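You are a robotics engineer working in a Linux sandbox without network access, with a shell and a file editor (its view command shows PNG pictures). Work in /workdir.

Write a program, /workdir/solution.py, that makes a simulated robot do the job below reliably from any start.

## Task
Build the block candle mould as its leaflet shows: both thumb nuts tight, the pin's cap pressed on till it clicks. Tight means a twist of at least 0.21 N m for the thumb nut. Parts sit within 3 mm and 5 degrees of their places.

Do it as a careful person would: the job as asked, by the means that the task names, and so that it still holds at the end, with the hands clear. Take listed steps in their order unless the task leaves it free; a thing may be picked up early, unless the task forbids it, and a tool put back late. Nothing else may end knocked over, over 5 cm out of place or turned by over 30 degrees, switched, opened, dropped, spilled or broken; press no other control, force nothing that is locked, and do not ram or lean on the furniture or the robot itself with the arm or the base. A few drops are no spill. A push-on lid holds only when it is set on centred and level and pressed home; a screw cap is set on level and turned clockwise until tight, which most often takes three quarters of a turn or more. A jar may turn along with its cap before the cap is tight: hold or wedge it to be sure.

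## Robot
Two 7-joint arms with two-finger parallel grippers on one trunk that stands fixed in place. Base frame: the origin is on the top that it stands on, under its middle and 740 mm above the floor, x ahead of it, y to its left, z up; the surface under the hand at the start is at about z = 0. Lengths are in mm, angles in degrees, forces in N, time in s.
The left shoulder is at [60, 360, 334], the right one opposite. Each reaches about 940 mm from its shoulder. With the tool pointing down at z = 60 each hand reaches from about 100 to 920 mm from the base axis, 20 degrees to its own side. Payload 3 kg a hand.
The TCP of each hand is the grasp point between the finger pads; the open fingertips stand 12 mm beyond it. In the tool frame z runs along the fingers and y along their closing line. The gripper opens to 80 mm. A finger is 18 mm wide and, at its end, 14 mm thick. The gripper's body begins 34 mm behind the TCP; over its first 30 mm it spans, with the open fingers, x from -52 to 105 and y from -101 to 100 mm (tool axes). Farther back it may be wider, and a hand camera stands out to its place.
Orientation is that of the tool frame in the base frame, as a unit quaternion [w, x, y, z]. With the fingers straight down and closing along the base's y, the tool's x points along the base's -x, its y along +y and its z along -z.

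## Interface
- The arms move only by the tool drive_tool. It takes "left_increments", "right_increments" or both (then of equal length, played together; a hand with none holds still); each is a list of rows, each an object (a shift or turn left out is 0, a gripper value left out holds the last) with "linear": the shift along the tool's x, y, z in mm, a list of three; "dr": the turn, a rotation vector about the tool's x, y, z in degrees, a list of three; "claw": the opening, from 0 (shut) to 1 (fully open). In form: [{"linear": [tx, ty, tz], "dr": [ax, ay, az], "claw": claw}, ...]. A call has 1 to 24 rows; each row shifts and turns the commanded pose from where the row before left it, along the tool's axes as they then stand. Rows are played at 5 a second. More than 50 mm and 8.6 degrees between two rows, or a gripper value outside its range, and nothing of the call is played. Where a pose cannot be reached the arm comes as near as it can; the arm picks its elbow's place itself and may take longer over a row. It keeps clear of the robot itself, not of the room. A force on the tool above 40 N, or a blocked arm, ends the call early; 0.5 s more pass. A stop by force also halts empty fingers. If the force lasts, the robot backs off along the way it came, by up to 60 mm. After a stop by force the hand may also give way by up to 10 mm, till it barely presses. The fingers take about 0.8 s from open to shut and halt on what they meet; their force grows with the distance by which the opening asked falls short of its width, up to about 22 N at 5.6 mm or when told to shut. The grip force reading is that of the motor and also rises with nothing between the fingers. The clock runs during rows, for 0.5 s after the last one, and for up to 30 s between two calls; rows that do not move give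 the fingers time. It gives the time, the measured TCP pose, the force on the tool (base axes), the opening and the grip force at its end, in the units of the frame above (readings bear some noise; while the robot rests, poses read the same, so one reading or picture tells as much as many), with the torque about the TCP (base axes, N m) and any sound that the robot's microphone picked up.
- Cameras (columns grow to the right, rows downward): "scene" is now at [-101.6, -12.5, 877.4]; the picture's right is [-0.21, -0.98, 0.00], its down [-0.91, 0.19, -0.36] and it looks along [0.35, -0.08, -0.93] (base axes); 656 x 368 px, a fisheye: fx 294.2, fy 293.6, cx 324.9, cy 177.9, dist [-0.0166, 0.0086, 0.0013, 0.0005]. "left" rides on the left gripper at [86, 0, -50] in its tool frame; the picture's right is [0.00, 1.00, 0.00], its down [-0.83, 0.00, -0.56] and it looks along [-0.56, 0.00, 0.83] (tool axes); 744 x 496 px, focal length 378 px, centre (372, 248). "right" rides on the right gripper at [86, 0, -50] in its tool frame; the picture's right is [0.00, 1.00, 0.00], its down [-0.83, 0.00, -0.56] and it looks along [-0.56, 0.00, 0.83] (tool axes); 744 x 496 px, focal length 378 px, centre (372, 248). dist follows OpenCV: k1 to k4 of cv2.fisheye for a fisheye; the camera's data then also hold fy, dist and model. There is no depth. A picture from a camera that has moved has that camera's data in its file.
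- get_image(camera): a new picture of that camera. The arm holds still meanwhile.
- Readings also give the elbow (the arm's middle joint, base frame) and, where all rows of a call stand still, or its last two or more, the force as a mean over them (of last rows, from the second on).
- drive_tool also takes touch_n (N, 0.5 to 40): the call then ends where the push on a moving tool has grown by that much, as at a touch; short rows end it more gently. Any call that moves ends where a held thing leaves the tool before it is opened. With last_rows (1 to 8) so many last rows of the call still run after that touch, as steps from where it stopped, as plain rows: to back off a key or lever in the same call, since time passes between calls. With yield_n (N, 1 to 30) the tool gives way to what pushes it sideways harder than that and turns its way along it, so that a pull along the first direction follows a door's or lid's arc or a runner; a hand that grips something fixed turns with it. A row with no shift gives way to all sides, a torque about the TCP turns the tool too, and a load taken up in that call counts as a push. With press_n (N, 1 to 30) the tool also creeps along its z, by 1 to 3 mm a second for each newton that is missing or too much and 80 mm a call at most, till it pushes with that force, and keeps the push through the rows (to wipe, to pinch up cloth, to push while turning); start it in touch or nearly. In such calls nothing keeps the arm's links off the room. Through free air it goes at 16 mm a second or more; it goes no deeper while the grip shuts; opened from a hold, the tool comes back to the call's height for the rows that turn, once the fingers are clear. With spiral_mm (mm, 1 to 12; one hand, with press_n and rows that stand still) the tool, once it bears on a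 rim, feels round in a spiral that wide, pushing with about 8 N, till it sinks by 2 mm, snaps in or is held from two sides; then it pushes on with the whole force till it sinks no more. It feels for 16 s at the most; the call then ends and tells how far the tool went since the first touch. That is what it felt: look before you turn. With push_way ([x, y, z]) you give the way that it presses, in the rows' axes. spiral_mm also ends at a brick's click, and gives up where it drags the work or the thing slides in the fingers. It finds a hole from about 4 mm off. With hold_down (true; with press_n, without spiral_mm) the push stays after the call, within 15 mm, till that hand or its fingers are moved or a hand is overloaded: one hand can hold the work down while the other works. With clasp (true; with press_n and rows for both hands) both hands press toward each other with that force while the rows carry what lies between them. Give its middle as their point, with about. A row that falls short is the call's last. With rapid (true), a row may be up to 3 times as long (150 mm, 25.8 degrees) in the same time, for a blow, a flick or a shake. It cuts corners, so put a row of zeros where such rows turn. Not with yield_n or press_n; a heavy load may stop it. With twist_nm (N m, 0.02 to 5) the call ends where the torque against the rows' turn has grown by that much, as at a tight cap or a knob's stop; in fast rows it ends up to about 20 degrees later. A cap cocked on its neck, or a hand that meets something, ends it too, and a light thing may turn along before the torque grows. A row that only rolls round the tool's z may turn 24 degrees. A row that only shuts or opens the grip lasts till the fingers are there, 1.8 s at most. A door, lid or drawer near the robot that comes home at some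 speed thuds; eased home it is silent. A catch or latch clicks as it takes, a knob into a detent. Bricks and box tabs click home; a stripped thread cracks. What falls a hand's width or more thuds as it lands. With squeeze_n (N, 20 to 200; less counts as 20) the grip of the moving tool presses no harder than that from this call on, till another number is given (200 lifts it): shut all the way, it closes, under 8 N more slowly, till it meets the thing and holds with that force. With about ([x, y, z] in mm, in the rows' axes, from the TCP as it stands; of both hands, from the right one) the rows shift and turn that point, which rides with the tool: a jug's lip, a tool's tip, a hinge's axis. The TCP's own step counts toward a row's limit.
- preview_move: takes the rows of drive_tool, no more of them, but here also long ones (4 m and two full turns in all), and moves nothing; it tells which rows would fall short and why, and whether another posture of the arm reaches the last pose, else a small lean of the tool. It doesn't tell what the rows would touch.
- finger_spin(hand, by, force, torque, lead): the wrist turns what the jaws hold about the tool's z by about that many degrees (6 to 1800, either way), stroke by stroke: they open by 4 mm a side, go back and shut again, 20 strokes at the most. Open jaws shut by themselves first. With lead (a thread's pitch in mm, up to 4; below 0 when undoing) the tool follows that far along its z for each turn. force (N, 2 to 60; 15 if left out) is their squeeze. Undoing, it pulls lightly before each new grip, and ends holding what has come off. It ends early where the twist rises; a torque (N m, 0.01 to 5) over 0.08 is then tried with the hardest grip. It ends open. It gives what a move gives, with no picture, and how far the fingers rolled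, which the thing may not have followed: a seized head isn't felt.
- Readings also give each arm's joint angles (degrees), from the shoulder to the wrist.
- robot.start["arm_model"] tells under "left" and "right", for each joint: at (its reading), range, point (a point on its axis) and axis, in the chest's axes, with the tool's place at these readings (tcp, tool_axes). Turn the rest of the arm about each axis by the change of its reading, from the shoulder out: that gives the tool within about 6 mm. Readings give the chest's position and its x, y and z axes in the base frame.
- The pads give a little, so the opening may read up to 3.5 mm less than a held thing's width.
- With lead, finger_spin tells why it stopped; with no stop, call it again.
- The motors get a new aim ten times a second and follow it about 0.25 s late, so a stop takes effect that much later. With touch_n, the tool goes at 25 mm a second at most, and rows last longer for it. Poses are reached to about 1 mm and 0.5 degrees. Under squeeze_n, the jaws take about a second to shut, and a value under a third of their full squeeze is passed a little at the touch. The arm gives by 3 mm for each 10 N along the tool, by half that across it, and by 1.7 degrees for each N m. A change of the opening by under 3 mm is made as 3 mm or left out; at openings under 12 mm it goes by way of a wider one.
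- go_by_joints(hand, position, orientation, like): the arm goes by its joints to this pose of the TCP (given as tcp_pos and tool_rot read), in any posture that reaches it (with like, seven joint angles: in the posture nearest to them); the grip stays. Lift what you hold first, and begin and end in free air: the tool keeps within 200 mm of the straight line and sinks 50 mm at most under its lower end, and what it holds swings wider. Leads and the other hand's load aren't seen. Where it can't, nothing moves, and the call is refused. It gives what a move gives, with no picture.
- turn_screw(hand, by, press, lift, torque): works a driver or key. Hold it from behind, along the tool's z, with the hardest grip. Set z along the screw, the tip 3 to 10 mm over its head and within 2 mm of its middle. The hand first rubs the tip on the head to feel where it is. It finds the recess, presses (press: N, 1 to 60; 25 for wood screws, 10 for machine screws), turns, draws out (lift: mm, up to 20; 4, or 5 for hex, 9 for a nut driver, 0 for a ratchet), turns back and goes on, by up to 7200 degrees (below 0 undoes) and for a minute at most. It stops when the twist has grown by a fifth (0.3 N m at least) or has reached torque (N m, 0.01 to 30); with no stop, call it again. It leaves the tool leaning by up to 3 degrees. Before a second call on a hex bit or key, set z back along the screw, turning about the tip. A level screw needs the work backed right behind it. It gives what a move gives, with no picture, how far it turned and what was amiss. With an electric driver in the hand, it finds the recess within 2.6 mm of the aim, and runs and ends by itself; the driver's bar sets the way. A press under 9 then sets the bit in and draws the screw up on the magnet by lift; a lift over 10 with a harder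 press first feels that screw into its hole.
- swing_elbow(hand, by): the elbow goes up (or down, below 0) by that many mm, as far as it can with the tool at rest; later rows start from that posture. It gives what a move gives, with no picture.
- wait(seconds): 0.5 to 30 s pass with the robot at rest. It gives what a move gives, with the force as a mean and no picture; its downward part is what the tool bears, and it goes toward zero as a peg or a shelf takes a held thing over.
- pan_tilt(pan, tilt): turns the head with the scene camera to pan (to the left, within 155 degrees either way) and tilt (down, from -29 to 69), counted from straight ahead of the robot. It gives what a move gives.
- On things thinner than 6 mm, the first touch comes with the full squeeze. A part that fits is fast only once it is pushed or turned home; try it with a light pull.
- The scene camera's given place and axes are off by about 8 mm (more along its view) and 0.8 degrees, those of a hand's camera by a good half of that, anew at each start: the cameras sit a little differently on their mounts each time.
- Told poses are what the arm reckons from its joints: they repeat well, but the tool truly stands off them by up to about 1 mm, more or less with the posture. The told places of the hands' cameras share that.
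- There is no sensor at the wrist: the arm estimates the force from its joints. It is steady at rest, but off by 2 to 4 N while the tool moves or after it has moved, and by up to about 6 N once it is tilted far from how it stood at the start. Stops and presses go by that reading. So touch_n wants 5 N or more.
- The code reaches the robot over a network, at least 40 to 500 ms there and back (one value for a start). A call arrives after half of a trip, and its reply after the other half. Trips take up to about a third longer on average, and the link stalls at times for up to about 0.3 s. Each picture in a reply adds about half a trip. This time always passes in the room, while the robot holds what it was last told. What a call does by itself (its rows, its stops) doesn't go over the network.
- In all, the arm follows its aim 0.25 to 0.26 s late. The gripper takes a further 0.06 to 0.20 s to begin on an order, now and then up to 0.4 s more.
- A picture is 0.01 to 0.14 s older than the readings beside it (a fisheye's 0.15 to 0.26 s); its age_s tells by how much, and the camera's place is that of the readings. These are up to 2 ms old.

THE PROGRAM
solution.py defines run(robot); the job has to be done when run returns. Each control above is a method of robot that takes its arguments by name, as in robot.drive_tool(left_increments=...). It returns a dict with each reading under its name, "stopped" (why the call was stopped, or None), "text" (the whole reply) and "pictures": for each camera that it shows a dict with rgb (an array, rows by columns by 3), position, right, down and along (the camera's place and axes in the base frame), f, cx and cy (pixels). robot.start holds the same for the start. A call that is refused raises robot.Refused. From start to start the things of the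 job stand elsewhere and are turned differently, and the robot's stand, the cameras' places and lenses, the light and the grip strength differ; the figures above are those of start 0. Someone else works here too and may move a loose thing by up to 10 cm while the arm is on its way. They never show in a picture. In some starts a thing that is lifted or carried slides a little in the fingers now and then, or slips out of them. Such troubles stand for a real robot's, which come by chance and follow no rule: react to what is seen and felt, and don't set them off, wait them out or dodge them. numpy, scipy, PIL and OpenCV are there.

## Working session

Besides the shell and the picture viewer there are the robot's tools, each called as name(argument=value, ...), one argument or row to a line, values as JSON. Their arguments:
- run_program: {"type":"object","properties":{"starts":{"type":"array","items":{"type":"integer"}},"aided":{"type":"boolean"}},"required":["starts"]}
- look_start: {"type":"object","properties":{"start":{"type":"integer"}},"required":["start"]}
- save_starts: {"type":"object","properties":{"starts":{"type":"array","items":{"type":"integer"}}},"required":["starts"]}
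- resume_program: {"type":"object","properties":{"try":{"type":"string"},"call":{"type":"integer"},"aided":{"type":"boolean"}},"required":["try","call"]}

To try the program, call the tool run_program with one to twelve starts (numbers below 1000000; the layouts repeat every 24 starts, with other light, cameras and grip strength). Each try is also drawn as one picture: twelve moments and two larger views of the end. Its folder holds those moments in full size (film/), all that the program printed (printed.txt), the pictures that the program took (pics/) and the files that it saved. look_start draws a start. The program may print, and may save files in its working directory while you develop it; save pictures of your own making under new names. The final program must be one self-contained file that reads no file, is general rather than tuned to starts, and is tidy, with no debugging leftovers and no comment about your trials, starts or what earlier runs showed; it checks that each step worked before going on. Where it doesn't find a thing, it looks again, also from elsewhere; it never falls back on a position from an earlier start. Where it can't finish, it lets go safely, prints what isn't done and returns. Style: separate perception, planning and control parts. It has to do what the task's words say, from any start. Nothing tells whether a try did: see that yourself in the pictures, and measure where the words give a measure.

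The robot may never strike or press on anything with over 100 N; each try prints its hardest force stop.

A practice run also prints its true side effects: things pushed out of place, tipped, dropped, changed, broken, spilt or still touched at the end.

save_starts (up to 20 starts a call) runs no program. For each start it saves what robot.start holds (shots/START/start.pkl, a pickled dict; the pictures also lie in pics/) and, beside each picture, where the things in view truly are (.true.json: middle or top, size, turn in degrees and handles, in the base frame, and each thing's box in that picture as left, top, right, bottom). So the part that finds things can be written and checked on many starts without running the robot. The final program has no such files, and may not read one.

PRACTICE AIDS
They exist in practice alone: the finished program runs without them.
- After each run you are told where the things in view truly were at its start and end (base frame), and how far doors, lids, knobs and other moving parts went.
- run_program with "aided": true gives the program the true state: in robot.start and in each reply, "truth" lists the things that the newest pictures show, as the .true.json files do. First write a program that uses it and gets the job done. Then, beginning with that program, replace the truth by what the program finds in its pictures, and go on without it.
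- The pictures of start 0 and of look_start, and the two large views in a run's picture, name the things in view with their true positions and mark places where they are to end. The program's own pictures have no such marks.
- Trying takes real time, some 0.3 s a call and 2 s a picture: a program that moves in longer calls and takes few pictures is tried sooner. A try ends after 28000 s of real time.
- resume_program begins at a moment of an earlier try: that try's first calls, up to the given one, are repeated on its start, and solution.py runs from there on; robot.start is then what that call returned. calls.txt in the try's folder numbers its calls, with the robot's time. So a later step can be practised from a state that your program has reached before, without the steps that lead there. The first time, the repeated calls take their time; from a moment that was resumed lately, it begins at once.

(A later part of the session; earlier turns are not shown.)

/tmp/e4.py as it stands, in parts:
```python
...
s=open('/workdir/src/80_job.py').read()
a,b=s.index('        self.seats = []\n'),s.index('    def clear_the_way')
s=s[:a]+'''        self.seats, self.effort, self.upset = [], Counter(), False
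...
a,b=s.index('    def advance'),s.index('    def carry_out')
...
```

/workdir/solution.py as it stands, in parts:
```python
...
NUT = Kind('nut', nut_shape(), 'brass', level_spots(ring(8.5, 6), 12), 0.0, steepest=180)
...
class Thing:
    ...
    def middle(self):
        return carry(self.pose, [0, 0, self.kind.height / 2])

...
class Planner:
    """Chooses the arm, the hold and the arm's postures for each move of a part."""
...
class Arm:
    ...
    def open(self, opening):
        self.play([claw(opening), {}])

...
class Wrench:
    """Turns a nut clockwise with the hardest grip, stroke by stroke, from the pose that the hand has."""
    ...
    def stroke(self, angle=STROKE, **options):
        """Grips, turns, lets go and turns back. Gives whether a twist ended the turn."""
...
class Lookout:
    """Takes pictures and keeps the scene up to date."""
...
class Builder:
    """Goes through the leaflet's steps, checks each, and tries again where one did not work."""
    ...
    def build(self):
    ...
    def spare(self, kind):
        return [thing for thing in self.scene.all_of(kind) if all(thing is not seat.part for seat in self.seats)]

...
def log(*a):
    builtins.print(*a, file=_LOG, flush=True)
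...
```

```bash
cd /workdir && cat src/50_planner* | tail -n +261; cat dev/m_rake.py dev/m_short.py
```

```text
            lasts = [via for via in vias if self.sweep_is_clear(side, via, end, clutter, load)]
            for first, last in sorted(itertools.product(firsts, lasts), key=lambda pair: pair[0] is not pair[1]):
                if self.sweep_is_clear(side, first, last, clutter, load):
                    return [first, end] if first is last else [first, last, end]
        return None

    def route(self, side, kind, hold, work, rise, opening, clutter, limit=np.inf, stroke=()):
        """The easiest route by which a hand gets to a part and away again, with it or without, or None."""
        model, near = self.models[side], clutter.near(work, 300)
        if not hand_is_clear(near, [work, *stroke], opening):
            return None
        starts, strain = self.stances(side, work, clutter)
        lifted = between(work, shift(z=rise) @ work, 12)
        if not len(starts) or strain[0] > limit or not hand_is_clear(near, lifted, opening):
            return None
        some = np.unique((np.linspace(0, 1, 26) ** 1.5 * (len(starts) - 1)).astype(int))
        strain = strain[some] + (2 * self.trace(side, starts[some], stroke, clutter)[1] if stroke else 0)
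        starts = model.follow(starts[some], lifted[::-2][::-1])[-1]
        usable = np.isfinite(strain + self.strain(side, starts, clutter))
        starts, strain, best = starts[usable], strain[usable], None
        with_part = np.r_[near, carry(work @ inverse(hold.pose), kind.shape.skin)]
        outward = bearing(model.shoulder, work[:3, 3])

        def load_gap(pose):
            return gap_to_solids(near, pose @ inverse(hold.pose), kind.shape.solids).min()

        least_gap = min(3, load_gap(lifted[-1]) - 1)
        for climb, step, tilt, heading, height in BOWS + WIDE_BOWS * hold.rough if usable.any() else ():
            pivot = upright(*lifted[-1][:3, 3], outward + heading)
            above = pivot @ shift(step, 0, climb) @ turn(y=tilt) @ inverse(pivot) @ lifted[-1]
            gate = shift(z=max(height - above[2, 3], 1)) @ above
            way = between(lifted[-1], above, 15) + between(above, gate, 30)
            if hand_is_clear(with_part, way, opening) and all(load_gap(pose) > least_gap for pose in way):
                ends, costs = self.trace(side, starts, way, clutter)
                costs += strain + abs(step) / 150 + abs(tilt) / 25 + 2 * (height < GATE_HEIGHT)
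                costs += self.doubt(side, work, ends)
                if costs.min() < (np.inf if best is None else best.cost):
                    best = Route(side, gate, above, lifted[-1], work, stroke, ends[costs.argmin()], costs.min())
                if costs.min() < strain.min() + 1:
                    break
        return best

    def doubt(self, side, work, postures):
        """What it costs more to try a route like some that were refused."""
        costs = np.zeros(len(postures))
        for route in self.refused:
            if route.side == side and apart(route.work, work) < 20 and tilt_of(inverse(route.work) @ work) < 10:
                same = (np.abs(postures - route.posture).max(axis=1) < 20) & is_near(route.work, work, 3, 3)
                costs += np.where(same, np.inf, 1.2)
        return costs

    def direct(self, thing, seats, grip=None, filled=(), routes=None):
        """The easiest move of a part to one of the seats in one hold, or None.

        With a grip, the part is in that hand already. The move is made once some more seats are filled.
        Routes that were planned before in the same scene can be handed in.
        """
        clutter, kind, best = self.scene.clutter(thing, filled), thing.kind, None
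        routes = {} if routes is None else routes

        def route(side, hold, work, rise, opening, limit, sweep=None):
            key = side, rise, opening, *work.round(2).ravel()
            if key not in routes:
                stroke = () if sweep is None else along(sweep)(work)
                routes[key] = self.route(side, kind, hold, work, rise, opening, clutter, limit, stroke)
            return routes[key]

        options = [(grip.side, grip.hold)] if grip else itertools.product(ARM_COSTS, holds_for(thing, clutter))
        for side, hold in sorted(options, key=lambda option: ARM_COSTS[option[0]] + option[1].cost):
            spent = ARM_COSTS[side] + hold.cost
            limit = np.inf if best is None else best.cost - spent - 0.8
            if limit < 0:
                break
            ends, fetch = list(self.ends(seats, hold, clutter)), None
            if ends and not grip:
                rise = 6 if hold.rough else 36 if thing.on and kind is BAR else 25
                fetch = route(side, hold, thing.pose @ hold.pose, rise, opening_for(hold, True), 2 * limit)
                if fetch is None:
                    continue
                spent += 0.5 * fetch.cost
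            for seat, twin, drop, work in ends:
                bring = route(side, hold, work, seat.depth - drop + 16, opening_for(hold, False), limit, seat.sweep)
                cost = np.inf if bring is None else spent + bring.cost + drop / 25
                cost += 0 if seat.tilt is None else abs(tilt_of(twin) - seat.tilt) / 5
                if cost < (np.inf if best is None else best.cost):
                    best = Move(thing, hold, fetch, seat, twin, drop, bring, cost)
        return best

    @staticmethod
    def ends(seats, hold, clutter):
        """The ways in which the hand has room to set a part on a seat: with the least drop for each twin."""
        twins = None
        for seat in seats:
            near = clutter.near(seat.pose, 300)
            if twins is None:
                twins = seat.kind.twins if seat.tilt is None else tipped(seat.kind, hold, seat.tilt)
            for twin in () if hold.rough and seat.on else twins:
                for drop in seat.drops:
                    work = shift(z=drop) @ seat.pose @ twin @ hold.pose
                    if hand_is_clear(near, [work], opening_for(hold, False)):
                        yield seat, twin, drop, work
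                        break

    def free_spots(self, thing, filled=()):
        """Where a part can be set down: in the rack or on its rest, or on bare table where the arms have most room."""
        slots = self.scene.vacant(thing.kind) + self.scene.vacant(thing.kind, self.scene.rests)
        return slots + (self.bare_spots(thing, filled) if thing.fallen or not slots else [])

    def bare_spots(self, thing, filled=()):
        """Seats on the table, where a long part that has fallen lies, and any other part stands."""
        kind, clutter, lies = thing.kind, self.scene.clutter(thing, filled), thing.fallen and thing.kind in RACKED
        rest = on_table(kind, turn(x=lies * (94 if kind is PIN else 90)))
        radius = np.linalg.norm(carry(rest, kind.shape.corners)[:, :2], axis=1).max()
        spots = lattice(20, 180, 500, 0) + [320, -200, 0]
        spots = spots[(self.scene.table.room(spots) > radius + 8) & (clutter.distance(spots) > radius + 15)]
        yaws = np.arange(0, 360 / len(kind.flips) if lies else kind.period or 1, 45)
        return [Seat(kind, upright(*spot, yaw) @ rest, 0) for spot in self.roomiest(spots, clutter) for yaw in yaws]

    def roomiest(self, spots, clutter):
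        """Those few of some spots on the table, well apart, where the arms have most room, best first."""
        reach, chosen = np.linalg.norm(spots[:, :2] - self.models['right'].shoulder[:2], axis=1), []
        merit = (clutter.distance(spots + [0, 0, 90]) + np.minimum(clutter.distance(spots), 70)
                 - np.maximum(np.abs(reach - 440) - 130, 0))
        for spot in spots[np.argsort(-merit)]:
            if len(chosen) < 8 and all(np.linalg.norm(spot - other) > 60 for other in chosen):
                chosen.append(spot)
        return chosen

    def relay(self, thing, seats, grip=None, filled=()):
        """A move that sets a part down where a direct move can take it to one of the seats, or None."""
        best, found, routes = None, dict(vars(thing)), {}
        for spot in self.free_spots(thing, filled):
            thing.put(spot.pose)
            second = self.direct(thing, seats, None, filled)
            vars(thing).update(found)
            first = second and self.direct(thing, [spot], grip, (), routes)
            if first:
                first.cost += second.cost + 3
                if best is None or first.cost < best.cost:
                    best = first
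                if second.cost < 6:
                    break
        return best

    def tip_over(self, thing, grip=None):
        """A move that turns a fallen part from its head onto its side, or from there upright, or None."""
        spots = {tuple(spot.pose[:3, 3]) for spot in self.bare_spots(thing)}
        seats = [Seat(thing.kind, upright(*spot, yaw), 0, tilt=90 * (tilt_of(thing.pose) > 120))
                 for spot in spots for yaw in range(0, 360, 45)]
        return self.direct(thing, seats, grip)

    def can_take(self, thing, clutter):
        return any(self.route(side, thing.kind, hold, thing.pose @ hold.pose, 6, opening_for(hold, True), clutter)
                   for side, hold in itertools.product(ARM_COSTS, holds_for(thing, clutter)))

    def move(self, things, seats, grip=None):
        """The next move toward having one of some parts on one of some seats, or None."""
        for thing in things:
            thing.ground()
        things = [thing for thing in things if grip or thing.on or self.can_take(thing, self.scene.clutter(thing))]
        moves = [self.direct(thing, seats, grip) for thing in things]
        if not any(move and move.cost < 12 for move in moves):
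            moves += [self.tip_over(thing, grip) if thing.overturned else self.relay(thing, seats, grip)
                      for thing in things]
        return min(filter(None, moves), key=lambda move: move.cost, default=None)

    def access(self, part, place, choices, motion=lambda work: ()):
        """The easiest of some holds for work on a part that stays on its ground and the route to it, or None.

        The motion gives the poses that the hand has to go through from its pose for work.
        """
        clutter, best, least = self.scene.clutter(part), None, np.inf
        for side, hold in itertools.product(ARM_COSTS, choices):
            spent, work = ARM_COSTS[side] + hold.cost, place @ hold.pose
            if not hold.rough and spent < least:
                route = self.route(side, part.kind, hold, work, 30, opening_for(hold, False), clutter,
                                   least - spent, motion(work))
                if route and spent + route.cost < least:
                    best, least = (hold, route), spent + route.cost
        return best

    def steps_out(self, thing, clutter):
        """For each direction, the level steps through which a part can slide to bare table."""
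        kind, start = thing.kind, thing.middle * [1, 1, 0]
        near, skin = clutter.near(thing.pose, 400), carry(thing.pose, kind.shape.skin)
        least_gap = min(gap_to_solids(near, thing.pose, kind.shape.solids).min(), 6) - 1.5
        for way in np.c_[ring(1, 24), np.zeros(24)]:
            ahead, steps = start + way * (((skin - start) @ way).max() + 10), []
            for step in np.outer(np.arange(10, 181, 10), way):
                if gap_to_solids(near, shift(*step) @ thing.pose, kind.shape.solids).min() < least_gap:
                    break
                if step @ way >= 30 and self.scene.table.room(ahead + step) > 0:
                    steps.append(step)
            yield np.reshape(steps, (-1, 3))

    def drag(self, thing):
        """A level step that takes a part out into the open and the access for sliding it so, or None."""
        clutter, start = self.scene.clutter(thing), thing.middle * [1, 1, 0]
        spots = self.roomiest(start + np.concatenate(list(self.steps_out(thing, clutter))), clutter)
        choices = sorted(presses_on(thing), key=lambda hold: hold.cost)
        for sure, step in itertools.product((True, False), [spot - start for spot in spots]):
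            if self.can_take(thing.moved(step), clutter) is sure:
                access = self.access(thing, thing.pose, choices, along(step))
                if access:
                    return step, access
        return None

    def rake(self, thing, bar):
        """A move that brings the bar's end behind a part, to push it out into the open from there, or None."""
        clutter, start, seats = self.scene.clutter(thing), thing.middle * [1, 1, 0], []
        skin = carry(thing.pose, thing.kind.shape.skin) - start
        for steps, end, tilt in itertools.product(self.steps_out(thing, clutter), (-1, 1), (0, 25)):
            for step in steps[np.linalg.norm(steps, axis=1) < 125][::-1]:
                tip = upright(*start[:2], 3, bearing((0, 0), step) - 90) @ shift(-10 * end, min(skin @ unit(step)) - 14)
                pose = tip @ turn(y=-tilt * end) @ shift(90 * end)
                if all(gap_to_solids(clutter.near(swept, 120), swept, BAR.shape.solids).min() > 3
                       for swept in [pose, *along(step)(pose)]):
                    seats.append(Seat(BAR, pose, 0, sweep=step))
                    break
        return self.direct(bar, [seat for seat in seats if self.can_take(thing.moved(seat.sweep), clutter)])

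    def elbow_room(self, base, enough=280):
        """Places a little farther out for a base that is not far enough from the shoulders, best first."""
        columns = np.array([ArmModel.MAST[0, :2], *(model.shoulder[:2] for model in self.models.values())])
        clutter, skin, found = self.scene.clutter(base), carry(base.pose, BASE.shape.skin), []

        def distances(step):
            return np.linalg.norm(base.pose[:2, 3] + step[:2] - columns, axis=1)

        now = distances(np.zeros(2))[1:].min()
        for step in lattice(7, 42, 42, 0) if now < enough else ():
            gap = clutter.distance(skin[::3] + np.outer(np.linspace(0.25, 1, 4), step)[:, None]).min(axis=1)
            gain = min(distances(step)[1:].min(), enough + 50) - now
            if gain > 15 and gap[-1] > 12 and gap.min() > 8 and np.linalg.norm(step) < 45:
                merit = gain + min(distances(step)[0], 280) + min(gap[-1], 40) / 3 - np.linalg.norm(step) / 4
                found.append((merit, step))
        return [base.pose[:3, 3] * [1, 1, 0] + step for _, step in sorted(found, key=lambda pair: -pair[0])][:24:3]
_spare = Builder.spare
def _s(self, kind):
    out = _spare(self, kind)
    if kind is NUT and len(out) == 2 and not any(s.part for s in self.seats if s.kind is NUT) and not getattr(self, '_once', 0):
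        far = [t for t in out if apart(t.pose, shift(185, -240)) > 15]
        return far
    if kind is NUT and len(out) == 1: self._once = 1
    return out
Builder.spare = _s
def dev_main(b, st):
    b.build()
def _short(self, gap, twist):
    self.stroke(); return True
Wrench.tighten = _short
_gauge = Lookout.gauge
def _g(self, *a):
    _gauge(self, *a); return 0
Lookout.gauge = _g
def dev_main(b, st):
    b.build()
```

```bash
cd /workdir && cat src/60_control* src/70_lookout*
```

```text
# ================================================================================================
# Control
# ================================================================================================

class Link:
    """The connection to the robot. It keeps the latest readings and counts the clicks that were heard."""

    def __init__(self, robot):
        self.robot, self.readings, self.clicks = robot, robot.start, 0

    def call(self, name, **arguments):
        try:
            reply = getattr(self.robot, name)(**arguments)
        except self.robot.Refused as refusal:
            raise Refusal(f'{name} was refused: {refusal}') from None
        if 'clock' in reply:
            self.readings = reply
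        sounds = ' '.join(line for line in reply['text'].splitlines() if line.startswith('heard'))
        self.clicks += 'snap' in sounds or 'click' in sounds
        return reply


def camera_pose(picture):
    pose = shift(*picture['position'])
    pose[:3, :3] = Rotation.from_matrix(np.c_[picture['right'], picture['down'], picture['along']]).as_matrix()
    return pose


def tool_pose(readings, side):
    pose = shift(*readings[f'{side}_tcp_pos'])
    pose[:3, :3] = Rotation.from_quat(np.roll(readings[f'{side}_tool_rot'], -1)).as_matrix()
    return pose


def rows_through(poses):
    """The rows that take the tool from the first pose through the others."""
    steps = [as_step(inverse(start) @ end) for start, end in zip(poses, poses[1:])]
    return [{'linear': step[:3].tolist(), 'dr': step[3:].tolist()} for step in steps]


def claw(opening):
    return {'claw': float(np.clip(opening / 80, 0, 1))}


class Arm:
    """One arm with its gripper and its camera."""

    def __init__(self, link, side, model, told_mount):
        self.link, self.side, self.model = link, side, model
        self.told_mount, self.mount, self.zeros, self.calibrated = told_mount, told_mount, np.zeros(7), False
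        self.grip = None

    def reading(self, name):
        return np.array(self.link.readings[f'{self.side}_{name}'], float)

    @property
    def posture(self):
        return self.reading('joint angles')

    @property
    def tool(self):
        """The tool's pose as told, corrected for the errors of the joints' zeros."""
        return tool_pose(self.link.readings, self.side) @ self.model.strays(self.posture, self.zeros)[0]

    @property
    def opening(self):
        return float(self.reading('gripper_width'))

    def look(self):
        """A new picture. The tool's turn is taken from the camera's axes, which are told more finely."""
        if self.has_lost_part:
            raise Trouble(f'the fingers of the {self.side} hand have closed to {self.opening:.0f} mm')
        picture = self.link.call('get_image', camera=self.side)['pictures'][self.side]
        tool = camera_pose(picture) @ inverse(self.told_mount)
        tool[:3, 3] = self.reading('tcp_pos')
        tool = tool @ self.model.strays(self.posture, self.zeros)[0]
        view = View(picture, tool, self.mount, self.opening, self.posture)
        return view if self.grip is None else self.grip.watch(view)

    def correct(self, views):
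        """Applies the calibration to pictures that were taken before it."""
        for view in views:
            view.mount = self.model.strays(view.posture, self.zeros)[0] @ self.mount

    @property
    def has_lost_part(self):
        return self.grip is not None and abs(self.opening - self.grip.opening) > min(3, self.grip.opening / 2)

    @property
    def load(self):
        """Points on the part in the hand, in the tool's frame, or None."""
        return self.grip and carry(self.grip.pose, self.grip.thing.kind.shape.skin[::5])

    def play(self, rows, **options):
        return self.link.call('drive_tool', **{f'{self.side}_increments': rows}, **options)

    def drive(self, poses, **options):
        """Moves the tool through poses, one to a row. Gives why it was stopped, or None."""
        rows = rows_through([self.tool, *poses])
        for first in range(0, len(rows), 24):
            stopped = self.play(rows[first:first + 24], **options)['stopped']
            if stopped:
                return stopped
        return None

    def can_reach(self, poses):
        rows = rows_through([self.tool, *poses])
        return 'fall short' not in self.link.call('preview_move', **{f'{self.side}_increments': rows})['text']

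    def glide(self, goal, pace=12.0, **options):
        """Moves the tool in a straight line through free air and lets it come to rest."""
        for _ in range(2):
            stopped = self.drive([*between(self.tool, goal, pace, 5), goal], **options)
            arrived = is_near(self.tool, goal, 2, 1.5)
            if stopped and not (arrived and 'touch_n' in options):
                raise (Trouble if self.has_lost_part else Bump)(f'the {self.side} hand was stopped: {stopped}')
            if arrived:
                return
        if not is_near(self.tool, goal, 4, 2.5):
            raise Shortfall(f'the {self.side} hand fell short of its aim')

    def approach(self, pose, points, within=0.35):
        """Comes down onto a pose, anew till some points of the tool's frame are plumb over their aims.

        The joints stick on short steps, so each correction is made on a way up and down again.
        """
        for _ in range(6):
            miss = np.linalg.norm((carry(self.tool, points) - carry(pose, points))[:, :2], axis=1).max()
            if miss <= within:
                break
            aim = self.tool @ nudge((1 if miss > 1 else 0.7) * as_step(inverse(self.tool) @ pose))
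            self.drive([shift(z=height) @ aim for height in (3, 6, 4, 2, 0)])

    def lower(self, depth, pace=2.0, **options):
        """Moves the aim straight down, or up for a depth below 0. Gives why it was stopped, or None."""
        return self.drive(between(self.tool, shift(z=-depth) @ self.tool, pace), **options)

    def sink(self, height, pace=2.0, **options):
        """Moves straight down to a height and eases off if it is held up. Gives how far above that it is."""
        stopped = self.lower(self.tool[2, 3] - height, pace, **options)
        short = self.tool[2, 3] - height
        if short > 1.5 and not stopped:
            self.lower(1 - short)
        return short

    def feel(self, reach, force):
        """Presses down and feels round in a spiral for a hole."""
        self.play([{}] * 2, press_n=force, spiral_mm=reach, push_way=(-self.tool[2, :3]).tolist())

    def press(self, height, force):
        """Presses down in short steps, no lower than a height, till something clicks, and eases off."""
        clicks, idle, aim = self.link.clicks, self.reading('wrist_force')[2], self.tool[2, 3]
        while self.link.clicks == clicks and self.reading('wrist_force')[2] - idle < force and aim > height - 25:
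            aim -= 1.2
            if self.lower(1.2):
                return
            if self.tool[2, 3] < height:
                break
        self.lower(min(aim - self.tool[2, 3], 0), 4)

    def haul(self, step):
        """Drags what the hand holds along a level step, till the fingers ride up on it. Gives how far it went."""
        start, aim, grip, idle = self.tool, self.tool[:3, 3], self.opening, self.reading('wrist_force')
        for _ in range(16):
            gone, force = (self.tool - start)[:3, 3], self.reading('wrist_force') - idle
            left = (step - gone) * [1, 1, 0]
            if left @ unit(step) < 3 or self.opening < grip - 3 or np.linalg.norm(force) > 27 or gone[2] > 2.5:
                break
            move = 4 * unit(left) + UP * np.clip(force[2] / 5, 0, 1)
            if self.drive(between(self.tool, shift(*move) @ self.tool, 2)):
                aim = self.tool[:3, 3]
                break
            aim = aim + move
        self.drive([shift(*self.tool[:3, 3] - aim) @ self.tool])
        return (self.tool - start)[:3, 3] * [1, 1, 0]

    def drag(self, step):
        """Bears lightly on what lies under the fingertips and slides it through a level step. Gives how far."""
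        self.sink(self.tool[2, 3] - 12, touch_n=6)
        start = self.tool
        self.drive(between(start, shift(*step) @ start, 4), press_n=8, push_way=(-start[2, :3]).tolist())
        return (self.tool - start)[:3, 3] * [1, 1, 0]

    def swing(self, posture):
        pose = self.model.frames(posture)[-1][0]
        quaternion = np.roll(Rotation.from_matrix(pose[:3, :3]).as_quat(), 1)
        reply = self.link.call('go_by_joints', hand=self.side, position=pose[:3, 3].tolist(),
                               orientation=quaternion.tolist(), like=posture.tolist())
        if reply['stopped']:
            raise Trouble(f'the {self.side} arm was stopped: {reply["stopped"]}')

    def open(self, opening):
        self.play([claw(opening), {}])

    def shut(self):
        self.open(0)


class Wrench:
    """Turns a nut clockwise with the hardest grip, stroke by stroke, from the pose that the hand has."""

    def __init__(self, arm, axis, opening):
        self.arm, self.axis, self.start, self.opening = arm, axis, arm.tool, opening
        self.push = 0.0  # the force on the hand at the end of the last turn

    def stroke(self, angle=STROKE, **options):
        """Grips, turns, lets go and turns back. Gives whether a twist ended the turn."""
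        arm, poses = self.arm, stroke_poses(self.axis, self.start, angle)
        poses = [shift(z=-down) @ pose for down, pose in zip(np.linspace(0, 0.7, len(poses)), poses)]
        if not is_near(arm.tool, self.start, 1.8, 2):
            arm.glide(self.start)
        stopped = arm.play([claw(0), *rows_through(poses)], **options)['stopped']
        width, self.push = arm.opening, np.linalg.norm(arm.reading('wrist_force'))
        log('  stroke', options, stopped, width, round(self.push), round(yaw_of(self.start @ inverse(arm.tool))))
        if stopped:
            poses = [*stroke_poses(self.axis, self.start, yaw_of(self.start @ inverse(arm.tool)))[:-1], arm.tool]
        arm.play([claw(self.opening), *rows_through(poses[::-1])])
        if self.push > 22 or abs(width - 26.5) > 3:
            raise Trouble(f'the grip on a nut was {width:.0f} mm wide and pushed with {self.push:.0f} N')
        return bool(stopped)

    def tighten(self, gap, twist):
        """Runs the nut down through a gap and draws it on till the fingers slip. Gives whether it took the twist."""
        for _ in range(int((min(gap, THREAD) - 1.2) / LEAD * 360 / STROKE)):
            self.stroke()
        felt = []
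        while len(felt) < 24 and sum(felt[-4:]) < 3:
            felt.append(self.stroke(twist_nm=twist))
        for _ in range(3):
            self.stroke(0.6 * STROKE)
            if self.push > 10:  # the fingers roll off the nut, and would drag the mould along
                break
        return sum(felt[-4:]) >= 3


class Pilot:
    """Takes the arms through free air and along routes. One arm works while the other is parked."""

    def __init__(self, arms, planner):
        self.arms, self.planner, self.working, self.route = arms, planner, arms['right'], None

    def begin(self):
        for arm in self.arms.values():
            arm.glide(shift(-60, 0, max(400 - arm.tool[2, 3], 0)) @ arm.tool, pace=30)
        self.arms['left'].swing(PARKED['left'])

    def park(self):
        self.travel(self.working, PARKED[self.working.side])

    def travel(self, arm, posture):
        if self.working is not arm:
            self.park()
            self.working = arm
        start = arm.posture
        way = self.planner.way(arm.side, start, posture, arm.load)
        if way is None:
            raise Refusal(f'there is no free way for the {arm.side} arm')
        for end in way:
            for stage in np.linspace(start, end, int(np.abs(end - start)[:6].max() / 70) + 2)[1:]:
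                self.swing(arm, start, stage)
                start = stage

    def swing(self, arm, start, end, splits=2):
        """A swing by the joints. One that the robot refuses is made in halves."""
        try:
            arm.swing(end)
        except Refusal:
            if not splits:
                raise
            self.swing(arm, start, (start + end) / 2, splits - 1)
            self.swing(arm, (start + end) / 2, end, splits - 1)

    def enter(self, route):
        """Goes to a route's gate and has the robot check the way down from there and up again."""
        arm, way = self.arms[route.side], [route.above, route.lifted, route.work, *route.stroke[::-4][::-1]]
        try:
            self.travel(arm, route.posture)
            arm.play([{}])
            if not arm.can_reach([*way, *way[-2::-1], route.gate]):
                raise Refusal(f'the {arm.side} arm would fall short on its way down')
        except Refusal:
            self.planner.refused.append(route)
            raise
        self.route = route

    def leave(self, until='gate'):
        """Goes straight up and then back along the route that was entered, if any."""
        arm, route = self.working, self.route
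        if route is not None:
            stages = [(shift(z=route.lifted[2, 3] - arm.tool[2, 3]) @ arm.tool, 6), (route.above, 12)]
            for goal, pace in stages + [(route.gate, 20)] * (until == 'gate'):
                if goal is route.gate or arm.tool[2, 3] < goal[2, 3] - 3:
                    with contextlib.suppress(Shortfall):
                        arm.glide(goal, pace)
            if until == 'gate':
                self.route = None


# Points on the table for pictures from above, each with the yaw of the hand; the later rounds look from elsewhere.
OVERVIEWS = (((350, -430, 0), (350, -60, 0)), ((270, -560, -40), (260, -150, 30)), ((300, -330, 25), (380, -620, 0)))
# Yaws and pitches of the hand for pictures from near by.
SIDES = ((0, 34), (70, 12), (-70, 12), (0, 55), (0, 8), (140, 30), (70, 34), (-70, 34), (-120, 30))
LOOSE = ((BASE, 1), (RACK, 1), (FRAME, 1), (BAR, 1), (PAD, 1), (NUT, 2), (CAP, 1))
UNCALIBRATED = (7, 7, 5, 1, 1, 2)  # how far off a camera may show a thing before its place on the hand is known


def slacks(thing):
    """How far off its place a thing may seem to stand if it was left alone, and how far if it was nudged."""
    yaw = np.degrees(0.3 / thing.kind.girth) if thing.kind.period else 0.01
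    if thing.fallen:
        return np.array([0.8, 0.8, 0.8, 0.7, 0.7, yaw]), np.array([2, 2, 2, 2, 2, 3 * yaw])
    if thing.on is None:
        return np.array([1, 1, 0.8, 0.05, 0.05, yaw]), np.array([4, 4, 1.2, 0.1, 0.1, 10 * yaw])
    lean = 1.5 if thing.kind is PIN else 0.4
    return np.array([0.6, 0.6, 0.4, lean, lean, yaw]), np.array([1.5, 1.5, 2.5, 3, 3, 3 * yaw])


class Lookout:
    """Takes pictures and keeps the scene up to date."""

    def __init__(self, scene, planner, pilot):
        self.scene, self.planner, self.pilot = scene, planner, pilot

    def look_at(self, arm, target, distance, yaw, pitch):
        """A picture of a point from so far away, or None where the arm can't go there."""
        pose = shift(*target) @ turn(z=yaw) @ FINGERS_DOWN @ turn(y=pitch)
        pose = pose @ shift(*-carry(arm.told_mount, [0, 0, distance]))
        clutter = self.scene.clutter()
        postures, strain = self.planner.stances(arm.side, pose, clutter)
        if not len(postures) or strain[0] > 4 or (arm.grip and clutter.distance(carry(pose, arm.load)).min() < 25):
            return None
        try:
            self.pilot.travel(arm, postures[0])
        except Refusal:
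            return None
        arm.play([{}])
        return arm.look()

    def overview(self, places):
        views = [self.look_at(self.pilot.arms['right'], (x, y, 0), 600, yaw, 34) for x, y, yaw in places]
        return list(filter(None, views))

    def views_around(self, arm, target):
        """Pictures of a point from near by, from one side after another."""
        for yaw, pitch in SIDES:
            view = self.look_at(arm, target, 400, bearing(arm.model.shoulder, target) + yaw, pitch)
            if view:
                yield view

    def calibrate(self, arm, thing):
        """Finds where the arm's camera sits and how far its joints read off, from pictures of a large thing."""
        shape, blockers, views, poses = thing.kind.shape, self.scene.blockers(thing), [], []
        for view in self.views_around(arm, carry(thing.pose, [0, 0, 20])):
            seen = track([view], shape, thing.pose, UNCALIBRATED, blockers)
            if seen.support > 0.6:
                views.append(view)
                poses.append(seen.pose)
        strays = functools.partial(arm.model.strays, [view.posture for view in views])
        mount, zeros, scatter = calibration(views, poses, strays) if len(views) > 3 else (None, None, np.inf)
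        log('calibrated', arm.side, len(views), round(scatter, 2), as_step(inverse(arm.told_mount) @ mount).round(2) if mount is not None else '', zeros)
        if scatter > 1:
            raise Trouble(f'the {arm.side} camera has too few pictures that agree on the {thing.kind.name}')
        arm.mount, arm.zeros, arm.calibrated = mount, zeros, True
        arm.correct(views)
        pose = track(views, shape, thing.pose, UNCALIBRATED, blockers).pose
        log('  at', as_step(pose).round(2))
        thing.put(levelled(pose, 0))

    def survey(self):
        """Calibrates the right camera and finds all the things of the job."""
        arm, views = self.pilot.arms['right'], []
        for places in OVERVIEWS:
            views += self.overview(places)
            if not arm.calibrated:
                seen = best_of(seen for view in views for seen in Table([view]).find(BASE, ()))
                if seen.support < 0.6:
                    continue
                self.scene.things = [Thing(BASE, seen.pose)]
                try:
                    self.calibrate(arm, self.scene.things[0])
                except Trouble as trouble:
                    print(f'Trouble: {trouble}.')
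                    self.scene.things, views = [], []
                    continue
                arm.correct(views)
            self.scene.table = Table(views)
            for kind, count in LOOSE:
                for _ in range(count - len(self.scene.all_of(kind))):
                    self.discover(kind)
            if not self.missing():
                self.note_surroundings()
                return
        raise Impasse(f'no picture shows the {" or the ".join(self.missing())}')

    def missing(self):
        return [kind.name for kind, count in LOOSE if len(self.scene.all_of(kind)) < count]

    def search(self, kind):
        """The pose of a thing that lies on the table clear of the known things, or None."""
        known, berth = Clutter(self.scene.placed), min(kind.shape.corners[:, :2].max() + 8, 25)
        seen = best_of(seen for seen in self.scene.table.find(kind, self.scene.blockers())
                       if known.distance(seen.pose[:3, 3] + 10 * UP) > berth)
        log('search', kind.name, as_step(seen.pose).round(1), round(seen.support, 2))
        return levelled(seen.pose, kind.rest[2, 3]) if seen.support > 0.45 else None

    def discover(self, kind):
        pose = self.search(kind)
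        if pose is not None:
            thing, views = Thing(kind, pose), self.scene.table.views
            self.scene.things.append(thing)
            for slot in rack_slots(thing) if kind is RACK else ():
                rivals = [other for other in rack_slots(thing) if np.allclose(other.place, slot.place)]
                if slot.kind is max(rivals, key=lambda other: paint_merit(views, other.kind, other.pose)[0]).kind:
                    self.scene.things.append(Thing(slot.kind, slot.place, thing))

    def note_surroundings(self):
        """Adds what the arms must keep clear of: the frame's rest, the leaflets and any other things."""
        scene, table = self.scene, self.scene.table
        frame, bar = scene.all_of(FRAME)[0].pose, scene.all_of(BAR)[0].pose
        side = np.sign(carry(inverse(frame), bar[:3, 3])[1])
        scene.rests = [Seat(FRAME, frame, 0), Seat(BAR, bar, 0)]
        scene.things.append(Thing(REST, upright(*carry(frame, [0, 26 * side, 0])[:2], 0, yaw_of(frame))))
        back = table.covered[table.covered[:, 0] > 430]
        back = back[table.room(back - [18, 0, 0]) > 0]
        for seen in table.find(LEAFLET, scene.blockers(), back, (-102, -78)):
            others = scene.all_of(LEAFLET)
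            if len(others) < 2 and all(apart(seen.pose, other.pose) > 400 for other in others):
                scene.things.append(Thing(LEAFLET, seen.pose))
                log('leaflet', seen.pose[:3, 3].round(), round(yaw_of(seen.pose)), round(seen.support, 2))
        scene.strangers = table.strangers(scene.clutter())

    def shapes_of(self, thing):
        """A thing's own shape and then, as the frame hides most of the base, its shape with the frame on it."""
        shape, frames = thing.kind.shape, [frame for frame in self.scene.all_of(FRAME) if frame.on is thing]
        return [shape, *(shape.joined([(FRAME.shape, frame.place)]) for frame in frames)]

    def follow(self, views, thing):
        """Corrects a thing's pose by some pictures. Gives whether they show it, or None if it is out of sight."""
        for shape in self.shapes_of(thing):
            seen, moved = find_again(views, shape, thing.anchor, *slacks(thing), self.scene.blockers(thing))
            if seen.points < 20:
                return None
            if seen.support >= (0.4 if thing.on or thing.fallen else 0.55):
                break
        else:
            return False
        if moved:
            log('  MOVED', thing.kind.name, as_step(inverse(thing.anchor) @ seen.pose))
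            sunk = shift(z=thing.anchor[2, 3] - seen.pose[2, 3]) @ seen.pose
            thing.put(sunk if thing.on or thing.fallen else levelled(sunk, sunk[2, 3]), thing.on)
        thing.drift = inverse(thing.anchor) @ seen.pose
        return True

    def confirm(self, views, *things):
        """Follows some things, each after what it stands on. The latest picture has to show them, too."""
        for thing in dict.fromkeys(other for thing in things for other in (thing.on, thing) if other):
            if self.follow(views, thing) is False or (len(views) > 1 and not self.shows(views[-1], thing)):
                thing.astray = True
                raise Trouble(f'the {thing.kind.name} is not seen where it should be')

    def confirm_upright(self, views, pin):
        """A stricter check on the pin, which from one side can look much the same once it has toppled."""
        seen = track(views, PIN.shape, pin.anchor, slacks(pin)[0], self.scene.blockers(pin))
        if seen.points >= 80 and seen.support < 0.53:
            pin.astray = True
            raise Trouble('the pin is not seen standing')

    def shows(self, view, thing):
        sightings = (fit([view], shape, thing.pose, thing.pose, slacks(thing)[0], self.scene.blockers(thing), (2, 1.5))
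                     for shape in self.shapes_of(thing))
        return any(seen.points < 20 or seen.support > 0.35 for seen in sightings)

    def gauge(self, views, part, place, most):
        """How high a part stands over a place on its stud, from nothing up to the most."""
        seen = track(views, part.kind.shape, shift(z=most / 2) @ place, np.array([0.4, 0.4, most / 3, 0.1, 0.1, 0.01]),
                     self.scene.blockers(part))
        if seen.support < 0.4:
            part.astray = True
            raise Trouble(f'the {part.kind.name} is not seen on its stud')
        part.put(seen.pose, part.on)
        log('  gauge', round(seen.pose[2, 3] - place[2, 3], 2))
        return seen.pose[2, 3] - place[2, 3]

    def look_round(self, seats):
        """Looks at the whole table again, and from near by for each thing that is astray."""
        scene, views = self.scene, self.overview(OVERVIEWS[0])
        if views:
            scene.table = Table(views)
            for thing in scene.things:
                if thing.on is None and thing.kind not in (LEAFLET, REST) and not thing.astray:
                    thing.astray = self.follow(views, thing) is False
        for thing in scene.things:
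            if thing.astray:
                self.hunt(thing, seats)

    def likely_places(self, thing):
        """A thing's last place, a place where the pictures from above show its like, and places all round."""
        yield thing.middle[:2]
        pose = None if thing.kind in RACKED else self.search(thing.kind)
        if pose is not None:
            yield pose[:2, 3]
        yield from thing.middle[:2] + ring(250, 6)

    def hunt(self, thing, seats):
        """Looks for a thing from near by, at one place after another, till it is sure. Checks on its neighbours."""
        best, best_views = best_of([]), []
        for place in self.likely_places(thing):
            middle = np.r_[np.clip(place, [130, -680], [480, 280]), 0]
            views = list(itertools.islice(self.views_around(self.pilot.arms['right'], middle), 4))
            if len(views) > 1:
                for large in self.scene.placed:
                    if large.kind in (BASE, RACK) and apart(large.pose, shift(*middle)) < 200:
                        self.follow(views, large)
                seen = self.seek(views, thing, middle, seats)
                if seen.support > best.support:
                    best, best_views = seen, views
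            if best.support > 0.62:
                break
        if not self.settle(thing, best):
            raise Impasse(f'no picture shows the {thing.kind.name} any more')
        for other in self.scene.placed:
            if other.on and apart(other.pose, thing.pose) < 150 and self.follow(best_views, other) is False:
                other.astray = True
                self.settle(other, self.seek(best_views, other, np.r_[other.middle[:2], 0], seats))
                other.astray = False

    def seek(self, views, thing, middle, seats):
        """The best sighting of a thing: at its last place, in a seat or slot, or lying anyhow near a point."""
        scene, kind, blockers = self.scene, thing.kind, self.scene.blockers()
        load = [(part.kind.shape, part.place) for part in scene.things if part.on is thing]
        shape = kind.shape.joined(load) if load else kind.shape
        homes = [thing] + [Thing(kind, shift(z=height) @ seat.place, seat.on)
                           for seat in scene.vacant(kind) + scene.vacant(kind, seats)
                           if apart(seat.pose, shift(*middle)) < 180 for height in np.arange(0, seat.depth, 8)]

        def judged(seen, on=None):
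            seen = credit(views, kind, seen, 0 if on else 0.3)
            return Sighting(seen.pose, (seen.support + 0.05 * bool(on)) * (not scene.is_taken(kind, seen.pose)),
                            seen.points, on)

        found = [judged(track(views, shape, home.anchor, slacks(home)[1], blockers), home.on) for home in homes]
        if all(seen.support < (0.75 if seen.on else 0.8) for seen in found):
            ground = Ground(middle, scene.blockers(*scene.all_of(LEAFLET)))
            for seen in ground.find(views, kind, shape, yaw_of(thing.pose), blockers):
                found.append(judged(seen))
                if found[-1].support > 0.8 and kind.steepest < 180:
                    break
        seen = fullest(kind, found)  # dev
        log('  SEEK', kind.name, as_step(seen.pose).round(1), round(seen.support, 2), seen.on and seen.on.kind.name, sorted(round(float(s.support), 2) for s in found)[-4:])
        return fullest(kind, found)

    @staticmethod
    def settle(thing, seen):
        """Takes a sighting for a thing's new place, if it is good enough. Gives whether it was."""
        if seen.support < 0.48:
            return False
        pose = seen.pose
        if seen.on is None and tilt_of(pose) < (12 if thing.kind.steepest == 180 and pose[2, 3] < 2.5 else 3):
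            pose = levelled(pose, pose[2, 3] * (pose[2, 3] > 2.5))
        expected = thing.middle
        thing.put(pose, seen.on)
        thing.astray = False
        print(f'The {thing.kind.name} is found {np.linalg.norm((thing.middle - expected)[:2]):.0f} mm',
              f'from where it was thought to be, tilted by {tilt_of(pose):.0f} degrees.')
        return True
```

```bash
cd /workdir && cat dev/harness.py dev/mk.py dev/final.py; cat dev/m_drop.py
```

```text
# ---- dev harness ----
import pickle, base64, time, traceback, builtins, zlib
np.set_printoptions(linewidth=200, suppress=True, precision=2)
_LOG = open('log.txt', 'w'); _EV = []; _N = [RESUME_CALL]
KINDS = {k.name: k for k in (BASE, RACK, REST, LEAFLET, PAD, PIN, POST, FLUTED_WALL, SMOOTH_WALL, FRAME, BAR, NUT, CAP)}
def log(*a):
    builtins.print(*a, file=_LOG, flush=True)
def print(*a):
    log('##', *a); builtins.print(*a)
_call = Link.call
class DevStop(Exception): pass
_T0 = time.time(); DEV_LIMIT = 7000
def _logged(self, name, **kw):
    if time.time() - _T0 > DEV_LIMIT: raise DevStop('dev time limit')
    try:
        r = _call(self, name, **kw)
    except Trouble as t:
        log('REFUSED', name, kw, t); raise
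    _N[0] += 1
    side = kw.get('hand') or kw.get('camera') or ('left' if 'left_increments' in kw else 'right')
    if 'clock' in r:
        rows = kw.get(side + '_increments', [])
        opts = {k: v for k, v in kw.items() if 'increments' not in k and k not in ('position', 'orientation', 'like', 'hand')}
        T = tool_pose(r, side); tilt = as_step(T @ FINGERS_DOWN)
        log(_N[0], f"{r['clock']:.0f}s", name[:5], side[0], len(rows), opts or '', 'p', np.array(r[side + '_tcp_pos']), 'z', T[:2, 2].round(3), 'F', np.array(r[side + '_wrist_force']), 'M', np.array(r[side + '_ft_torque']),
            'w', r[side + '_gripper_width'], np.round(r[side + '_joint angles']).astype(int) if len(rows) > 6 or name[0] == 'g' else '', r['stopped'] or '', ' | '.join(l for l in r['text'].split('\n') if not l.startswith(('left_', 'right_', 'clock', 'chest', 'head', 'truth', 'stops so far', 'stopped', 'left joints', 'right joints')))[:400])
    elif name == 'get_image':
        log(_N[0], 'image', side)
    else:
        log(_N[0], name, r['text'][:200])
    _TRUTH.extend((_N[0], t) for t in r.get('truth', []))
    return r
_TRUTH = []
Link.call = _logged
_init = View.__init__
def _numbered(v, *a):
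    _init(v, *a); v.number = _N[0]
    cv2.imwrite(f'v{v.number}.png', v.rgb[:, :, ::-1].astype(np.uint8))
View.__init__ = _numbered
_track = track
def track(views, shape, pose, slack, blockers, pivot=None):
    seen = _track(views, shape, pose, slack, blockers, pivot)
    name = next((k.name for k in KINDS.values() if k.shape is shape), '?')
    log('   track', len(_EV), name, [v.number for v in views], 'd', as_step(inverse(pose) @ seen.pose).round(2), 'z', round(seen.pose[2, 3], 1), 'sup', round(seen.support, 2), seen.points)
    _EV.append(dict(name=name, views=[(v.number, (v.focal, *(v.centre + 0.5)), v.tool, v.mount, v.opening) for v in views], prior=pose, slack=slack, pivot=pivot, pose=seen.pose, support=seen.support, blockers=list(blockers), fronts=[v.in_front for v in views]))
    return seen
def checkpoint(b, tag):
    things = b.scene.things
    if b.grip or b.pilot.route or b.upset: return
    if isinstance(tag, Seat):
        if not tag.part: return
        tag = ('t' if tag.fast else '') + str(b.seats.index(tag))
    st = dict(things=[(t.kind.name, t.place, None if t.on is None else things.index(t.on)) for t in things],
              arms={s: (a.mount, a.calibrated, a.zeros) for s, a in b.arms.items()}, working=b.pilot.working.side, start=b._start, call=_N[0],
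              room=b.scene.table._room.astype(np.uint8), strangers=b.scene.strangers.astype(np.int16),
              seats=[(things.index(s.part) if s.part else None, s.fast) for s in b.seats])
    pickle.dump(st, open(f'cp_{tag}.pkl', 'wb')); log('=== checkpoint', tag, 'call', _N[0])
def run(robot):
    st = pickle.loads(zlib.decompress(base64.b64decode(RESUME))) if RESUME else None
    start = st['start'] if st else {k: v for k, v in robot.start.items()}
    b = Builder(robot, start)
    b._start = {k: v for k, v in start.items() if k not in ('pictures', 'truth')}
    b._start['pictures'] = {c: {k: v for k, v in p.items() if k != 'rgb'} for c, p in start['pictures'].items()}
    t0 = time.process_time()
    try:
        if st:
            if 'clock' not in robot.start: b.link.call('wait', seconds=0.5)
            b.scene.things = [Thing(KINDS[n], p) for n, p, _ in st['things']]
            for t, (_, _, on) in zip(b.scene.things, st['things']): t.on = None if on is None else b.scene.things[on]
            for s, (m, c, *z) in st['arms'].items(): b.arms[s].mount, b.arms[s].calibrated, b.arms[s].zeros = m, c, (z[0] if z else np.zeros(7))
            b.pilot.working = b.arms[st['working']]
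            b.scene.table = Table.__new__(Table); b.scene.table._room = st['room'].astype(float)
            b.scene.strangers = st.get('strangers', b.scene.strangers).astype(float)
            base = b.scene.all_of(BASE)[0]; b.seats = leaflet_steps(base)
            for seat, (k, tight) in zip(b.seats, st.get('seats', [])): seat.part, seat.fast = None if k is None else b.scene.things[k], tight
            if 'seats' not in st:
                for seat in b.seats: seat.part = next((t for t in b.scene.all_of(seat.kind) if t.on is base and apart(t.pose, seat.pose) < 8), None)
            for seat in b.seats:
                if seat.part and seat.kind is PIN: seat.part.put(seat.pose, base)
        try:
            dev_main(b, st)
        except (Impasse, Trouble) as reason:
            print(f'Giving up: {reason}.')
        b.wind_up()
    except Exception:
        log(traceback.format_exc()); print(traceback.format_exc()[-400:])
    finally:
        pickle.dump(dict(ev=_EV, truth=_TRUTH), open('events.pkl', 'wb')); log('cpu', round(time.process_time() - t0), 'wall', round(time.time() - _T0), 'clock', round(b.link.readings['clock']))
"""mk.py main_file [run_dir checkpoint_tag] : builds a dev solution.py"""
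import sys,glob,pickle,base64,zlib
src=''.join(open(f).read() for f in sorted(glob.glob('/workdir/src/*.py')))
res,call='',0
if len(sys.argv)>2:
    raw=open(f'{sys.argv[2]}/cp_{sys.argv[3]}.pkl','rb').read(); res=base64.b64encode(zlib.compress(raw)).decode(); call=pickle.loads(raw)['call']; print('resume',sys.argv[2].split('/')[-1],'call',call)
open('/workdir/solution.py','w').write(src+f'\n\nRESUME={res!r}\nRESUME_CALL={call}\n'+open('/workdir/dev/harness.py').read()+open(sys.argv[1]).read())
"""final.py : builds the tidy solution.py from src (drops the dev hooks)."""
import glob,re,ast
src=''.join(open(f).read() for f in sorted(glob.glob('/workdir/src/*.py')))
lines=src.split('\n'); drop=set()
for node in ast.walk(ast.parse(src)):
    if isinstance(node,ast.Expr) and isinstance(node.value,ast.Call) and getattr(node.value.func,'id','') in ('log','checkpoint'):
        drop|=set(range(node.lineno-1,node.end_lineno))
src='\n'.join(l for k,l in enumerate(lines) if k not in drop and not l.endswith('# dev'))
def sub(a,b):
    global src
    assert src.count(a)==1,(a,src.count(a)); src=src.replace(a,b)
sub('''        if not self.seats:
            self.pilot.begin()
            self.lookout.survey()
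            self.seats = leaflet_steps(*self.scene.all_of(BASE))
''','''        self.pilot.begin()
        self.lookout.survey()
        self.seats = leaflet_steps(*self.scene.all_of(BASE))
''')
sub(' * (not self.seats[0].part)','')
sub('def __init__(self, robot, start):\n        self.link, self.scene, self.arms = Link(robot), Scene(), {}','def __init__(self, robot):\n        self.link, self.scene, self.arms, start = Link(robot), Scene(), {}, robot.start')
sub('Builder(robot, robot.start)','Builder(robot)')
ast.parse(src); open('/workdir/solution.py','w').write(src)
for k,l in enumerate(src.split('\n')):
    if len(l)>120: print('long',k+1,len(l),l.strip()[:60])
print(len(src.split('\n')),'lines')
def _short(self, gap, twist):
    self.stroke(); return True
Wrench.tighten = _short
_gauge = Lookout.gauge
def _g(self, *a):
    _gauge(self, *a); return 0
Lookout.gauge = _g
DROP_SEATS = None
_carry = Builder.carry_out
def _carry_out(self, move):
    self._move = move
    return _carry(self, move)
Builder.carry_out = _carry_out
def dev_main(b, st):
    seed = int(abs(b._start['right_tcp_pos'][0] * 10 + b._start['left_tcp_pos'][1] * 1000 + b._start['pictures']['scene']['position'][0] * 77))
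    rng = np.random.default_rng(seed + DROP_SEED)
    plan = {int(k): (rng.choice(['up', 'swing', 'swing']), rng.uniform()) for k in rng.choice(DROP_FROM, DROP_N, replace=False)}
    log('INJECT plan', sorted(plan))
    enter, leave = b.pilot.enter, b.pilot.leave
    def due(phase):
        seat = getattr(b, '_move', None) and b._move.seat
        k = b.seats.index(seat) if seat in b.seats else None
        if b.grip and not b.upset and k in plan and plan[k][0] == phase: return plan.pop(k)[1]
    def drop(arm):
        log('INJECT drop', arm.grip.thing.kind.name, arm.tool[:3, 3].round())
        arm.open(min(80, arm.opening + 7)); arm.shut()
        raise Trouble('dropped')
    def _enter(route):
        f = due('swing')
        if f is not None:
            arm = b.arms[route.side]; start = arm.reading('joint angles')
            way = b.planner.way(arm.side, start, route.posture, arm.load)
            if way: b.pilot.swing(arm, start, start + f * (way[0] - start))
            drop(arm)
        enter(route)
    def _leave(until='gate'):
        f = due('up') if until == 'gate' else None
        if f is not None:
            arm, r = b.pilot.working, b.pilot.route
            leave('above'); arm.glide(shift(z=f * (r.gate[2, 3] - r.above[2, 3])) @ r.above)
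            drop(arm)
        leave(until)
    b.pilot.enter, b.pilot.leave = _enter, _leave
    b.build()
DROP_SEED, DROP_N, DROP_FROM = 1, 3, np.arange(15)
```

```bash
cd /workdir && cat > dev/m_rake2.py <<'EOF'
def _short(self, gap, twist):
    self.stroke(); return True
Wrench.tighten = _short
_gauge = Lookout.gauge
def _g(self, *a):
    _gauge(self, *a); return 0
Lookout.gauge = _g
_MARK = []
_can = Planner.can_take
def _c(self, thing, clutter):
    if _MARK and thing.kind is NUT and np.linalg.norm((thing.middle - _MARK[0])[:2]) < 22: return False
    return _can(self, thing, clutter)
Planner.can_take = _c
Planner.drag = lambda self, thing: None
_near = Builder.bring_nearer
def _b(self, seat):
    if seat.kind is NUT and not _MARK and any(s.part for s in self.seats if s.kind is NUT) and not self.grip:
        _MARK.append(self.spare(NUT)[0].middle.copy()); log('INJECT mark', _MARK[0].round())
    return _near(self, seat)
Builder.bring_nearer = _b
def dev_main(b, st):
    b.build()
EOF
python3 dev/mk.py dev/m_rake2.py && python3 -c "import ast;ast.parse(open('solution.py').read())"; nproc; free -g
```

```text
2
               total        used        free      shared  buff/cache   available
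Mem:               3           0           2           0           0           3
Swap:              0           0           0
```

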